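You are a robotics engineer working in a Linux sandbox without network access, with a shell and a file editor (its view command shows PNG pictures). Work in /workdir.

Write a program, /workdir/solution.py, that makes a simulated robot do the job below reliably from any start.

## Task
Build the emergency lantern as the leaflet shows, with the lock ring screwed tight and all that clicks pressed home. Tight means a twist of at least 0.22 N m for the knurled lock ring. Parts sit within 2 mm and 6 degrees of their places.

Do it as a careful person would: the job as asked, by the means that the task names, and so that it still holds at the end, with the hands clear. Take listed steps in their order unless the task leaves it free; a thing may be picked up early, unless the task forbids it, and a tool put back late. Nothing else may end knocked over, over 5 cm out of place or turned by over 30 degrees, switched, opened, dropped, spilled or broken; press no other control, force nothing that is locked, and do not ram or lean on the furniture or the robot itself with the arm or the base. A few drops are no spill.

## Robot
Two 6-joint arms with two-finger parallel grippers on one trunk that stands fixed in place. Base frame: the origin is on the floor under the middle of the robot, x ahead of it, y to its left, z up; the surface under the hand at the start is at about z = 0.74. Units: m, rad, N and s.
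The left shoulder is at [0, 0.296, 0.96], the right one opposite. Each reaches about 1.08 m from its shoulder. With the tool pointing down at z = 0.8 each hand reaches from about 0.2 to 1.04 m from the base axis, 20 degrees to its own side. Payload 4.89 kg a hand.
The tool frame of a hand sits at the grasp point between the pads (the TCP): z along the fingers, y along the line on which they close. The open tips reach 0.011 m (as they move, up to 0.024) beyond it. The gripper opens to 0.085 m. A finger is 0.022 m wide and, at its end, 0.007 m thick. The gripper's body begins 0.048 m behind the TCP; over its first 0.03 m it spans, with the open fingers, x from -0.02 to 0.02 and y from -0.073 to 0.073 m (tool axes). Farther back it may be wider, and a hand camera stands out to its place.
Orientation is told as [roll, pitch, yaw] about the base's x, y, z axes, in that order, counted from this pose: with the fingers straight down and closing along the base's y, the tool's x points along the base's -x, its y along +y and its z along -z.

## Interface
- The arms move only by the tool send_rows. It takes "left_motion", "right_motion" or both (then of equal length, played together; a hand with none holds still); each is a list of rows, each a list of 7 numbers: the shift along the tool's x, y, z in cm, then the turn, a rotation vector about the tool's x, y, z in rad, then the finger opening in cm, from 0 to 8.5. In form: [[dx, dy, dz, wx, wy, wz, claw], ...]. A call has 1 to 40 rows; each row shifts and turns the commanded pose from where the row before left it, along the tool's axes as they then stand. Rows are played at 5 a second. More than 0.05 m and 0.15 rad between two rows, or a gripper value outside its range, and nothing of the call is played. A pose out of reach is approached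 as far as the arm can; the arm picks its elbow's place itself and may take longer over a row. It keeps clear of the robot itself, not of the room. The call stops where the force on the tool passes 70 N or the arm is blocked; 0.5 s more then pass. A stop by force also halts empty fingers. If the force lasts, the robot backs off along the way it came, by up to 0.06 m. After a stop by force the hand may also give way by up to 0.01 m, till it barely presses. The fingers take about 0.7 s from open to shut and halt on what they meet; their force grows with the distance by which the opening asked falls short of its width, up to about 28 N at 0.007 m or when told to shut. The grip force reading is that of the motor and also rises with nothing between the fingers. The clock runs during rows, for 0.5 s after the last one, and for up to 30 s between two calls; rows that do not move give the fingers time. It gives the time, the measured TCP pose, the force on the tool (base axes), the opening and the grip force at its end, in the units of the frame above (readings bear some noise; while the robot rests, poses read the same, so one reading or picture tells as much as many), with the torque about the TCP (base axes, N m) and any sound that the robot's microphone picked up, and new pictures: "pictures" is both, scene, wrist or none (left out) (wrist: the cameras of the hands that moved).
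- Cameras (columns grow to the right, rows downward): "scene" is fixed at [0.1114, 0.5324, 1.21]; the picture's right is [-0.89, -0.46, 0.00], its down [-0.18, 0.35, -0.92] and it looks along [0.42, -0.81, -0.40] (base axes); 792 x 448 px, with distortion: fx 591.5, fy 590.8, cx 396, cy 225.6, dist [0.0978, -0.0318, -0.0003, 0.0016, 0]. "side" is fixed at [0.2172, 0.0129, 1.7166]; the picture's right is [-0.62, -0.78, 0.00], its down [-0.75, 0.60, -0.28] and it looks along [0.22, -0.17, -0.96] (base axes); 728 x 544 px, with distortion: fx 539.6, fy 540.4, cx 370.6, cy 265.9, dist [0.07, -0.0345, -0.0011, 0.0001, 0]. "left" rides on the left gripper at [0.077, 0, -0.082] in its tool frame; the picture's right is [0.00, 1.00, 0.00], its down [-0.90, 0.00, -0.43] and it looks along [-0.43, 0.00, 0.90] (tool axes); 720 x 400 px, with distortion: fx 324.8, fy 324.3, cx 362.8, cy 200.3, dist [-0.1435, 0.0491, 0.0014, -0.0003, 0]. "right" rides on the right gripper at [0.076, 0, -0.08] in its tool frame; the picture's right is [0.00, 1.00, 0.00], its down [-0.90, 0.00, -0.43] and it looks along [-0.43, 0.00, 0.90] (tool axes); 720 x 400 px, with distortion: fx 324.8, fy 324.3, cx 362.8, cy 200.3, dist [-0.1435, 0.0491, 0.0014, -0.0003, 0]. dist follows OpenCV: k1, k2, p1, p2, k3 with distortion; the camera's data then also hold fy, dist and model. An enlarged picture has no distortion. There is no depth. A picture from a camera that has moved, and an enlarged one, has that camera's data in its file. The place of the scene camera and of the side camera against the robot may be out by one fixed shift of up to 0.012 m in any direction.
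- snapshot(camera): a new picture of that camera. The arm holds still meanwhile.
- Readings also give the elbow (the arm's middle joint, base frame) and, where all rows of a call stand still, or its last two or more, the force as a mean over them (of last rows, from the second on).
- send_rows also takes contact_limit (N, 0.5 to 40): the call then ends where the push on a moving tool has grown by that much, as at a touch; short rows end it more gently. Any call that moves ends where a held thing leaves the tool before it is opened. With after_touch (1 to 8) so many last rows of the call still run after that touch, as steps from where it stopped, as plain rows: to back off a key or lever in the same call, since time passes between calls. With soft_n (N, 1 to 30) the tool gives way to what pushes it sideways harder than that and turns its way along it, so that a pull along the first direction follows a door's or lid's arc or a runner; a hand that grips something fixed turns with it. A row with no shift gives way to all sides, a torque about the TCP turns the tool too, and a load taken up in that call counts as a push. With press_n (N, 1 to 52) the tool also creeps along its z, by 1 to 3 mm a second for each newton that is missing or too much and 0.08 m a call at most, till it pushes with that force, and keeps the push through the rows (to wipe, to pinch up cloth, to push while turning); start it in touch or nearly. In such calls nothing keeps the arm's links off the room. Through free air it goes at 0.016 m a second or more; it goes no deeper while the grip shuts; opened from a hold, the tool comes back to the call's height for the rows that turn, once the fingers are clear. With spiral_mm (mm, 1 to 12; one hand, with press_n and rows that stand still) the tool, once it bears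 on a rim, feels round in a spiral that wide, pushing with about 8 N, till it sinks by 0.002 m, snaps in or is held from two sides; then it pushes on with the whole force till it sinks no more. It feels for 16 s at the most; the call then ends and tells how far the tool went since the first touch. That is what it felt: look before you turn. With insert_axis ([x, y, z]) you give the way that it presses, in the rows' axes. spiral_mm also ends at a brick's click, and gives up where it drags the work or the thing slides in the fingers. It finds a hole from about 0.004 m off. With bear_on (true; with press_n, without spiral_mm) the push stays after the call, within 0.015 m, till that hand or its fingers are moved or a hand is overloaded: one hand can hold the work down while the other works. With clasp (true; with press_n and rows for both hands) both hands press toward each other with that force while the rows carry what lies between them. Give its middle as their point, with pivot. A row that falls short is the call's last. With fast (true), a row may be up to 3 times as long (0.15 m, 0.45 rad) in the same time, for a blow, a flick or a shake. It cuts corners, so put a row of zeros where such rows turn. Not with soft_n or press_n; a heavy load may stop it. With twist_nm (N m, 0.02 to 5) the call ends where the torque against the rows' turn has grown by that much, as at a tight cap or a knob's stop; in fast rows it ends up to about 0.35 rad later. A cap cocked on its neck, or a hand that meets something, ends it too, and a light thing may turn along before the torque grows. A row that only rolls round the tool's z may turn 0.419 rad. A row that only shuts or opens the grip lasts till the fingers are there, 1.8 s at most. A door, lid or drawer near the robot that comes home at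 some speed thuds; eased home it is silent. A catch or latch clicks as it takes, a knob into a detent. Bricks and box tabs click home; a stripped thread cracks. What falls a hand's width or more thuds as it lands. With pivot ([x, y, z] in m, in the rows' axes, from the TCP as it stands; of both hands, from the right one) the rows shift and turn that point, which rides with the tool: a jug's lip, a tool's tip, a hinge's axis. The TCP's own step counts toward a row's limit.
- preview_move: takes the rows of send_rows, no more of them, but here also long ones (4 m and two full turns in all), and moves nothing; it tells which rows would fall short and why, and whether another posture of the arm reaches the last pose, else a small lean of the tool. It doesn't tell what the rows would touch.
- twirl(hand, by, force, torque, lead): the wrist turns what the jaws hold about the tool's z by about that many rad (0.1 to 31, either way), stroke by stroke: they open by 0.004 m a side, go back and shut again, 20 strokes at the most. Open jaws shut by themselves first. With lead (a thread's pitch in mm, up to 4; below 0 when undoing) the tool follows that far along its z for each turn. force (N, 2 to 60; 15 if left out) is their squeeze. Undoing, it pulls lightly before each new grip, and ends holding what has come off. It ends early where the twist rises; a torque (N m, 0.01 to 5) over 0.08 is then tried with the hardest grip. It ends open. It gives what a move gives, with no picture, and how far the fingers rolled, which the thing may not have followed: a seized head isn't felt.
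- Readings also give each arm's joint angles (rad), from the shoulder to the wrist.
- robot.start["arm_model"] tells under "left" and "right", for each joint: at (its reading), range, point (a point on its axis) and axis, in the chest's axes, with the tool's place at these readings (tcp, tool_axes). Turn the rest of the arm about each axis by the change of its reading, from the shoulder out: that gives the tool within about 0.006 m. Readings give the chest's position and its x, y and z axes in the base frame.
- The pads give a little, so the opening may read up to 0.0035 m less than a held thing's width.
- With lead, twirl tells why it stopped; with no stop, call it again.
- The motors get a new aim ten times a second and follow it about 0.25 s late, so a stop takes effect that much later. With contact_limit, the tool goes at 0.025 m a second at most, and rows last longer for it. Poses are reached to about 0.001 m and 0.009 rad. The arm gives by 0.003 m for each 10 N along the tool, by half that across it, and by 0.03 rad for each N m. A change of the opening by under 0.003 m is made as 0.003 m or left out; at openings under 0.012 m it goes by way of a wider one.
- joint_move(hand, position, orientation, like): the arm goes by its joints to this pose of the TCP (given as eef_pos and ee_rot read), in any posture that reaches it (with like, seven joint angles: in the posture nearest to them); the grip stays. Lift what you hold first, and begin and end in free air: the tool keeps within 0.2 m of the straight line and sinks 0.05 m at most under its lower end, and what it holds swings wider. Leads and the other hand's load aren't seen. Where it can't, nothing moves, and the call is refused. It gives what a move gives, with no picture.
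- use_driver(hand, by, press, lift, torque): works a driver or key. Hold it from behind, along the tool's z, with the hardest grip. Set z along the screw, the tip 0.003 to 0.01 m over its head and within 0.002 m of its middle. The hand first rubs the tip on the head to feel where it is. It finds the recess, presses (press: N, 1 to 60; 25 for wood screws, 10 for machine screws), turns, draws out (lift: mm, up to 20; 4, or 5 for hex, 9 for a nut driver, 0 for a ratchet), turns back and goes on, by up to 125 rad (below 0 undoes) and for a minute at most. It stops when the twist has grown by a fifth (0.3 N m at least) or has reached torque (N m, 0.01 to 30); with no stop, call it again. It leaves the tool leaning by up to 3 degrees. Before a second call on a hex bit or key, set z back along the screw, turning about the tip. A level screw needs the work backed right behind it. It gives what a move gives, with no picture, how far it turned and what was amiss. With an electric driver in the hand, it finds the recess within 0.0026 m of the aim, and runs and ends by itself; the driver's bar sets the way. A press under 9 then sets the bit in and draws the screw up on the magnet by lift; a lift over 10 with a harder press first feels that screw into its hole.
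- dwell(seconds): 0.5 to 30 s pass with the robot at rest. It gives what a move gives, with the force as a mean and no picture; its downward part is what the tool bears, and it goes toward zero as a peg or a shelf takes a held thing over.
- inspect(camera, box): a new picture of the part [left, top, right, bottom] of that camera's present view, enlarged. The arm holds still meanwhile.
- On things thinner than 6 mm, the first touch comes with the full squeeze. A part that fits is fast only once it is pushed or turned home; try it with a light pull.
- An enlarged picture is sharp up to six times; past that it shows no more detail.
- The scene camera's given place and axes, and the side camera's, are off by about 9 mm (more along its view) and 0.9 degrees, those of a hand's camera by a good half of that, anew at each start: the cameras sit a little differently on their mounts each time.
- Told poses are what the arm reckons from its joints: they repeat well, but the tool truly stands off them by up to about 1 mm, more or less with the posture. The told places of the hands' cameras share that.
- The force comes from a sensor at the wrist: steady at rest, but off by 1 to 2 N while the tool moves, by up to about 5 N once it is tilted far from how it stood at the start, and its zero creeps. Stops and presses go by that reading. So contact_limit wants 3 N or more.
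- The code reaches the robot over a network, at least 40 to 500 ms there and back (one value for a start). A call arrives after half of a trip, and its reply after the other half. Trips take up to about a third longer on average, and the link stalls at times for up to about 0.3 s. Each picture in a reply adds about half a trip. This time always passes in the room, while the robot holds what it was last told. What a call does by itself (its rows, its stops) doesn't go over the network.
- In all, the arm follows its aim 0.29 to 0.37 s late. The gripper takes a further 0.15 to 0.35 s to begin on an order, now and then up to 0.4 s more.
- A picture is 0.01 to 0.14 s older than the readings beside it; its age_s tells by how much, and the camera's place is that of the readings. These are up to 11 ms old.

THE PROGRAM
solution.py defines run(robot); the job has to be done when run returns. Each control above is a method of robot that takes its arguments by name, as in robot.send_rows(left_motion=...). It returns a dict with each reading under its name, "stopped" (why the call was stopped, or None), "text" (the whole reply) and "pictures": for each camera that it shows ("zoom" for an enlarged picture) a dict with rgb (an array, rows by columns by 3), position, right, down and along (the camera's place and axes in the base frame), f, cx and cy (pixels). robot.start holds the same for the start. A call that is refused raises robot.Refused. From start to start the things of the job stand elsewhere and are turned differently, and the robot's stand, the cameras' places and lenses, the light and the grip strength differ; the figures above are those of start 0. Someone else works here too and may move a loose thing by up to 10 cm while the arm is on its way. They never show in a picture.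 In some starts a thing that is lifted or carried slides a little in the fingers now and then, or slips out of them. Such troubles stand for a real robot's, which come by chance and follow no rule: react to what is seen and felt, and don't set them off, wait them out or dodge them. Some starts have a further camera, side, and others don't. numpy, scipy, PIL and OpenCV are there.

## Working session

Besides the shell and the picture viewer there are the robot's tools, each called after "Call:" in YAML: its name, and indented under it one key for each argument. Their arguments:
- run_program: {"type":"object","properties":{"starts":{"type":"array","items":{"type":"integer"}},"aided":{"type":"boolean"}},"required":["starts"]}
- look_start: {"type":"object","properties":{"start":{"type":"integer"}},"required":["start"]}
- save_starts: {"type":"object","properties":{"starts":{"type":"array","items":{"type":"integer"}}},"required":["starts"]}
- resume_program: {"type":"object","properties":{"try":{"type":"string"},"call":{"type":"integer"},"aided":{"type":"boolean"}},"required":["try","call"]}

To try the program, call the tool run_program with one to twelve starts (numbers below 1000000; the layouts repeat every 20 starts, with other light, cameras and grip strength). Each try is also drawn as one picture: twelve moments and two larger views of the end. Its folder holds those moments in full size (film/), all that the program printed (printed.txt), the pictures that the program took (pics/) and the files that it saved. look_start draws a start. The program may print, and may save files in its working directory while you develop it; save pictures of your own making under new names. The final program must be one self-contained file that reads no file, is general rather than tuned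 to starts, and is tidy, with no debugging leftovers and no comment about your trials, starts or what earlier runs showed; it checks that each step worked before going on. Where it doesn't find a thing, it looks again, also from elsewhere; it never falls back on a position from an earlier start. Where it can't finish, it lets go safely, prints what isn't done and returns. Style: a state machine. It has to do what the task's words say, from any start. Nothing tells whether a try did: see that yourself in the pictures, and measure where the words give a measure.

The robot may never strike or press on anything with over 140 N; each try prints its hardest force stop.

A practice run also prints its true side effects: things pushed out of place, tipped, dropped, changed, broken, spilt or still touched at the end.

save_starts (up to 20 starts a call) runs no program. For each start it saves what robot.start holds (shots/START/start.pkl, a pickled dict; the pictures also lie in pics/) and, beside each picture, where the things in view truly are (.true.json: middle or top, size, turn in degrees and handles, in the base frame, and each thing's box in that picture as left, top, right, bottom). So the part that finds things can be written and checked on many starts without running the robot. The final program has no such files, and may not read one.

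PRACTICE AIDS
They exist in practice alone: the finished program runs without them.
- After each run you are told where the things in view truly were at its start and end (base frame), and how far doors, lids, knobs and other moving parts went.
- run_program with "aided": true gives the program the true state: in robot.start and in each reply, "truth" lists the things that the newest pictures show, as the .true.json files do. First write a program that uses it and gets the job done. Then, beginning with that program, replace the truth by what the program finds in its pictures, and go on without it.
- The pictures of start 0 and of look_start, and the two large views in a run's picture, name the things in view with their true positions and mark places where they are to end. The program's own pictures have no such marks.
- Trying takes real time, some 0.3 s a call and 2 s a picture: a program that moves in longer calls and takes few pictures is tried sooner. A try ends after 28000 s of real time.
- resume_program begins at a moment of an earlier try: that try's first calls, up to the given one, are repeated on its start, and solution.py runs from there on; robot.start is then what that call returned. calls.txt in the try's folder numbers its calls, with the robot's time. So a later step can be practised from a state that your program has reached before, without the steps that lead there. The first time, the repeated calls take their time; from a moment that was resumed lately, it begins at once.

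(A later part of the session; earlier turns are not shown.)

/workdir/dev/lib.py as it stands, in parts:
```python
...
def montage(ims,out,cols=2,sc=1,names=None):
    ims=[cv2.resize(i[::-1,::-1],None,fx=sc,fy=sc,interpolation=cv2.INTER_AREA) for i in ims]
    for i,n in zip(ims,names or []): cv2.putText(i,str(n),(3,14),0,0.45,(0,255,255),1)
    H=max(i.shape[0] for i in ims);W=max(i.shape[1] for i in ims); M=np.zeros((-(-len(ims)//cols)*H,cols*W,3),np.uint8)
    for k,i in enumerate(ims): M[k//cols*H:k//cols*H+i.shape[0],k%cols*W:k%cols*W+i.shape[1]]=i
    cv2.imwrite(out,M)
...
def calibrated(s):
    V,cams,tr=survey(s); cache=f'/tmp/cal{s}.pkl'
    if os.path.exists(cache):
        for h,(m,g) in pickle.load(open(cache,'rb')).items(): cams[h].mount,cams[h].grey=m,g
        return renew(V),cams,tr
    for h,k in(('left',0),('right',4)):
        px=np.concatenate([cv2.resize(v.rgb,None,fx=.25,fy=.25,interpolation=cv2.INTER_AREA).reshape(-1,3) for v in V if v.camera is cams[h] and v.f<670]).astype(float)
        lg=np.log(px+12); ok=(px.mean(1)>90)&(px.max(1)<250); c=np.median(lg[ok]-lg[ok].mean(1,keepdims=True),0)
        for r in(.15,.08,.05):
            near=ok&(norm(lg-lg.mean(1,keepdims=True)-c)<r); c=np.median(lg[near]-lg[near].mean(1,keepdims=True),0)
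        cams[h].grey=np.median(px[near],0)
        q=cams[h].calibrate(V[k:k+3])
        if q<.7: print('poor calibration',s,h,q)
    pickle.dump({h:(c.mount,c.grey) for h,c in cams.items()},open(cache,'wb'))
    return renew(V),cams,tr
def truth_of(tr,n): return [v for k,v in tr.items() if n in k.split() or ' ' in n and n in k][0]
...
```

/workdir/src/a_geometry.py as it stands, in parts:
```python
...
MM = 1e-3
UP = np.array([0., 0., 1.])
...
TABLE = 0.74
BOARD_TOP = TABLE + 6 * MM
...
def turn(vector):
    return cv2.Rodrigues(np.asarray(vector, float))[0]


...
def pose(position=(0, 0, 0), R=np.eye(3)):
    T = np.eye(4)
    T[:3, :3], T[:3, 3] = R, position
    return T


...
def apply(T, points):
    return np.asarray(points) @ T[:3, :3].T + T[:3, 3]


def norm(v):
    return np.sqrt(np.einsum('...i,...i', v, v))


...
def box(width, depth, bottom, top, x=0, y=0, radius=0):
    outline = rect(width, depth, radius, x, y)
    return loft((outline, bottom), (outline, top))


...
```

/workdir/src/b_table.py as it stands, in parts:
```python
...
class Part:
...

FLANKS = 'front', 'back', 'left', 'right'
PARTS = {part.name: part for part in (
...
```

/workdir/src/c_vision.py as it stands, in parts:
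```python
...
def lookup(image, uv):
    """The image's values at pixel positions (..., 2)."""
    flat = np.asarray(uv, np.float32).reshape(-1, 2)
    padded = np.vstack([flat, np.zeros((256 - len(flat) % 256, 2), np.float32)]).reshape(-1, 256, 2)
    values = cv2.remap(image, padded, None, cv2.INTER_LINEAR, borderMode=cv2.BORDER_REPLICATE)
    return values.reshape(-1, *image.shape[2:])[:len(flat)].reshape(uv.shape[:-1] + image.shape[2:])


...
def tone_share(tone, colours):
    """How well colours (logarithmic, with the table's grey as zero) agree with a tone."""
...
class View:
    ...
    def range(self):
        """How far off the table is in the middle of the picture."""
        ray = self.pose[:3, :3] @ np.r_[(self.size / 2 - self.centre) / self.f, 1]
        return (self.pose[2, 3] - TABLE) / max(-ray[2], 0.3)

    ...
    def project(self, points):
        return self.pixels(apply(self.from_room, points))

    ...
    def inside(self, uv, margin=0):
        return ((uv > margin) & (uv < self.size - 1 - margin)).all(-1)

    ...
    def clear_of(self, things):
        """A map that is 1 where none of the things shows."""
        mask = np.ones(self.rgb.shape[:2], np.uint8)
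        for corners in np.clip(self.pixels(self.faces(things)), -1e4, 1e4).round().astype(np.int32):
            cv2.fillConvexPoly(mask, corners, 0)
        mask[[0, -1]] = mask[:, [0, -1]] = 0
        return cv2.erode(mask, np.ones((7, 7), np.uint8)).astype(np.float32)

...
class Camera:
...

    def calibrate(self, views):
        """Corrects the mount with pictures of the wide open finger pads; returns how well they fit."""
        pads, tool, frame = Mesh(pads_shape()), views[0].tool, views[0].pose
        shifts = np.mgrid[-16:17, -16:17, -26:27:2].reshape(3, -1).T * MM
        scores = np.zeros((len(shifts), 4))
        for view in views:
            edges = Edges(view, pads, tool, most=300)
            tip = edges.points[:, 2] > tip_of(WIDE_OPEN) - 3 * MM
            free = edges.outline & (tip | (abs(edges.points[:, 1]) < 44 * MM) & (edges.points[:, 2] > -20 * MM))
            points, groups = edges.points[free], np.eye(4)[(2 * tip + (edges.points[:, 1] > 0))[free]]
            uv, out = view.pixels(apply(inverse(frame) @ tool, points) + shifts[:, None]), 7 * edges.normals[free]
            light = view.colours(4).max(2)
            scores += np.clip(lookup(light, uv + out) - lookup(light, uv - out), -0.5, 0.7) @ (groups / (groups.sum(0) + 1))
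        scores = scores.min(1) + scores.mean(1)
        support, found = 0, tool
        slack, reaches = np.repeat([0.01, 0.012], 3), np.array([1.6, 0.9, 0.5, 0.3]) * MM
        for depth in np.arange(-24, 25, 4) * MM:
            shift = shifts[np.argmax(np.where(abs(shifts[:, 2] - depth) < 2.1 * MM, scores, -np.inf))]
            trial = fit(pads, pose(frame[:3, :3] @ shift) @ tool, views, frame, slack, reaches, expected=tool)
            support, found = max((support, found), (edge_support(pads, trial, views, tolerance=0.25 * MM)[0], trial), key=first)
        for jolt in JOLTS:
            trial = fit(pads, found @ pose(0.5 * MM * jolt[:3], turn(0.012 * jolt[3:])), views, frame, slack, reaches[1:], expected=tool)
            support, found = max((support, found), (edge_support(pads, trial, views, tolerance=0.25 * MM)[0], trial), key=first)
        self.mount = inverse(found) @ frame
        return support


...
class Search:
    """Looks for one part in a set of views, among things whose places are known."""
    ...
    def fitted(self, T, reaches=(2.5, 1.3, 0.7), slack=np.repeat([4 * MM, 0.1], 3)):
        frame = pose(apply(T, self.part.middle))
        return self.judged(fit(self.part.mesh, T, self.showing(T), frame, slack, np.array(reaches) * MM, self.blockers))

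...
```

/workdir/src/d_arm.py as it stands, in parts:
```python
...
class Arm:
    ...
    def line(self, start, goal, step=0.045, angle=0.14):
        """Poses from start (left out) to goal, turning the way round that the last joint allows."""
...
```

View /tmp/a.png

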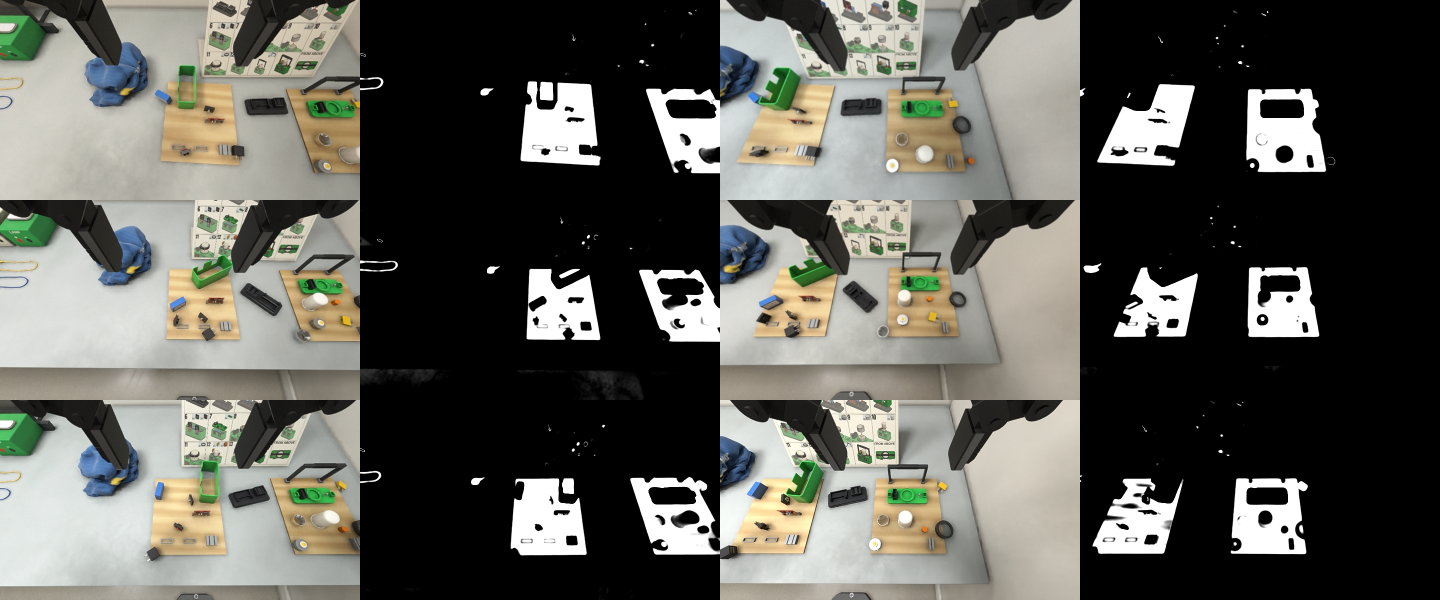

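```bash
cd /workdir && python - <<'E'
p='src/c_vision.py'; s=open(p).read()
s=s.replace('''    def calibrate(self, views):''','''    def balance(self, rgb):
        """Takes the grey from the bright, least warm part of a picture of the table."""
        colours = np.log(cv2.resize(rgb, None, fx=0.2, fy=0.2, interpolation=cv2.INTER_AREA).reshape(-1, 3) + 12.)
        colours = colours[colours.min(1) > np.percentile(colours.min(1), 45)]
        cool = colours[:, 2] - colours[:, 0]
        low, high = np.percentile(cool, [60, 95])
        self.grey = 0.9 * np.exp(np.median(colours[(cool >= low) & (cool <= high)], 0)) - 12

    def calibrate(self, views):''')
s+='''def find_boards(views):
    """The poses of the two wooden parts boards, the right one first, or None."""
    step = 5 * MM
    x, y = np.mgrid[0.2:1.2:step, -0.8:0.6:step]
    cells = np.dstack([x, y, np.full(x.shape, BOARD_TOP)])
    wood = np.max([lookup(tone_share('wood', view.colours(1.5)), view.project(cells)) * view.inside(view.project(cells))
                   for view in views], 0).astype(np.float32)
    yaws, scores = np.arange(-0.5, 0.51, 0.025), []
    for yaw in yaws:
        beyond = (abs(np.moveaxis(np.mgrid[-42:43, -42:43], 0, -1) * step @ turn(yaw * UP)[:2, :2]) - BOARD.size[:2] / 2).max(-1)
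        kernel = np.select([beyond < 0, beyond < 0.025], [1, -1]) / (beyond < 0).sum()
        scores.append(cv2.filter2D(wood, -1, kernel, borderType=cv2.BORDER_CONSTANT))
    scores, boards = np.array(scores), []
    while len(boards) < 2 and scores.max() > 0.4:
        k, i, j = np.unravel_index(np.argmax(scores), scores.shape)
        boards.append(pose([x[i, j], y[i, j], TABLE], turn(yaws[k] * UP)))
        scores[:, norm(cells - cells[i, j]) < 0.25] = 0
    return sorted(boards, key=lambda T: T[1, 3]) if len(boards) == 2 else None


'''
open(p,'w').write(s)
p='src/b_table.py'; s=open(p).read()
s=s.replace("FLANKS = ","BOARD = Part('board', [(box(270, 230, 0, 6), 'wood')], 2)\nFLANKS = ")
open(p,'w').write(s)
p='dev/lib.py'; s=open(p).read()
a=s.index("        px=np.concatenate"); b=s.index("        q=cams[h].calibrate")
s=s[:a]+"        cams[h].balance(V[k+3].rgb)\n"+s[b:]
open(p,'w').write(s)
E
rm /tmp/cal1*.pkl; cat > /tmp/t8.py <<'E'
exec(open('/workdir/dev/lib.py').read())
for s in map(int,sys.argv[1:]):
    V,cams,tr=calibrated(s); got=[]; row=[]
    for T,n in zip(find_boards([V[3],V[7]]),('lamp parts','body parts')):
        tt=truth_of(tr,n); e=lambda T:f"{((T[:3,3]-tt['centre'])*1000)[:2].round(0)} {(np.degrees(np.arctan2(T[1,0],T[0,0]))-tt['yaw'])%180-90:.1f}"
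        sc2,T2=Search(BOARD,V[8:],[]).fitted(T,(8,4,2,1),[.01,.01,.0005,.001,.001,.05]); got.append(T2); row.append(e(T)+' > '+e(T2))
    print(s,*row,end=' | '); pickle.dump(got,open(f'/tmp/boards{s}.pkl','wb'))
E
python /tmp/t8.py $(seq 100 109) > /tmp/o1 & python /tmp/t8.py $(seq 110 119) >/tmp/o2; wait; cat /tmp/o1 /tmp/o2
cat > /tmp/t10.py <<'E'
exec(open('/workdir/dev/lib.py').read())
# median rectified image of each board at given heights, over all layouts
ims=[]
for b,zs,(x0,x1,y0,y1) in((1,(.7495,.759),(-135,15,-115,95)),(0,(.756,.759),(-135,145,-100,100))):
  for z in zs:
    st=[]; k=3 if b else 2.2
    x,y=np.meshgrid(np.arange(x0,x1,1/k),np.arange(y0,y1,1/k),indexing='ij')
    for s in range(100,120,1):
        V,cams,tr=calibrated(s); T=pickle.load(open(f'/tmp/boards{s}.pkl','rb'))[b]
        P=apply(T,np.dstack([x*MM,y*MM,0*x+z-.74]))
        for v in V[8:12] if b==0 else V[16:]:
            uv=v.project(P); im=lookup(v.rgb,uv).astype(np.float16)*(160/v.camera.grey).astype(np.float16); im[lookup(v.clear_of([v.gripper]),uv)<.9]=np.nan; st.append(im)
    st=np.array(st); im=np.concatenate([np.nanmedian(st[:,i:i+50].astype(np.float32),0) for i in range(0,st.shape[1],50)]); im=np.nan_to_num(im).clip(0,255).astype(np.uint8)[:,:,::-1].copy()
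    im=im[::-1,::-1].copy()
    for g in range(-140,141,20):
        r=int((x1-g)*k); c=int((y1-g)*k)
        if x0<g<x1: cv2.line(im,(0,r),(8,r),(0,0,255)); cv2.putText(im,str(g),(10,r+4),0,.35,(0,0,255))
        if y0<g<y1: cv2.line(im,(c,0),(c,8),(0,0,255)); cv2.putText(im,str(g),(c-10,18),0,.35,(0,0,255))
    ims.append(im[::-1,::-1])
montage(ims,'/tmp/a.png',2)
E
python /tmp/t10.py 2>/dev/null
```

```text
100 [0. 2.] -1.4 > [0. 0.] 0.0 [ 2. -3.] 0.1 > [0. 0.] 0.3 | 101 [0. 2.] -1.4 > [0. 0.] 0.1 [-1. -1.] -0.3 > [ 0. -0.] 0.1 | 102 [0. 2.] -1.4 > [ 1. -1.] 0.0 [-2. -4.] -1.4 > [1. 0.] 0.1 | 103 [0. 2.] -1.4 > [-1. -0.] 0.0 [ 0. -2.] 1.4 > [ 0. -0.] -0.1 | 104 [0. 2.] 1.4 > [0. 1.] 0.1 [-3.  1.] -0.4 > [-1.  1.] 0.4 | 105 [0. 2.] 1.4 > [-1. -0.] -0.0 [ 0. -2.] -1.4 > [0. 0.] -0.1 | 106 [-5.  2.] 1.4 > [-0.  0.] 0.1 [-5. -2.] 1.4 > [-0. -0.] -0.2 | 107 [0. 2.] -1.4 > [ 0. -1.] -0.0 [-8.  2.] 0.0 > [-2.  2.] -0.1 | 108 [0. 2.] -1.4 > [ 0. -0.] 0.0 [-5. -2.] -1.4 > [0. 0.] -0.0 | 109 [0. 3.] -0.3 > [-2. -1.] -0.1 [ 0. -2.] -0.3 > [0. 0.] -0.0 | 110 [0. 2.] 1.4 > [ 1. -0.] 0.1 [-2. -2.] -1.4 > [0. 0.] -0.1 | 111 [0. 2.] -1.4 > [-0. -0.] 0.0 [ 0. -2.] -1.4 > [-0. -0.] -0.0 | 112 [-5.  2.] -1.4 > [0. 0.] 0.0 [-5. -2.] 1.4 > [0. 0.] -0.0 | 113 [-0.  2.] 1.4 > [-0. -0.] 0.1 [-0. -2.] -1.4 > [-0.  0.] -0.2 | 114 [ 1. -1.] 0.7 > [-0. -1.] 0.6 [-4. -0.] -1.0 > [0. 0.] -0.0 | 115 [0. 2.] 1.4 > [0. 0.] -0.0 [-2. -0.] -0.7 > [-0.  1.] 0.3 | 116 [0. 2.] -1.4 > [ 0. -1.] 0.0 [-5. -2.] 1.4 > [-1.  0.] 0.1 | 117 [0. 2.] 1.4 > [ 0. -0.] -0.1 [-5. -2.] -1.4 > [1. 1.] 0.0 | 118 [-0.  2.] -1.4 > [0. 0.] 0.0 [-3. -3.] -0.1 > [-0. -0.] -0.2 | 119 [-1.  3.] -0.4 > [-0. -0.] -0.3 [-5. -2.] 0.0 > [0. 1.] -0.1 | 
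```

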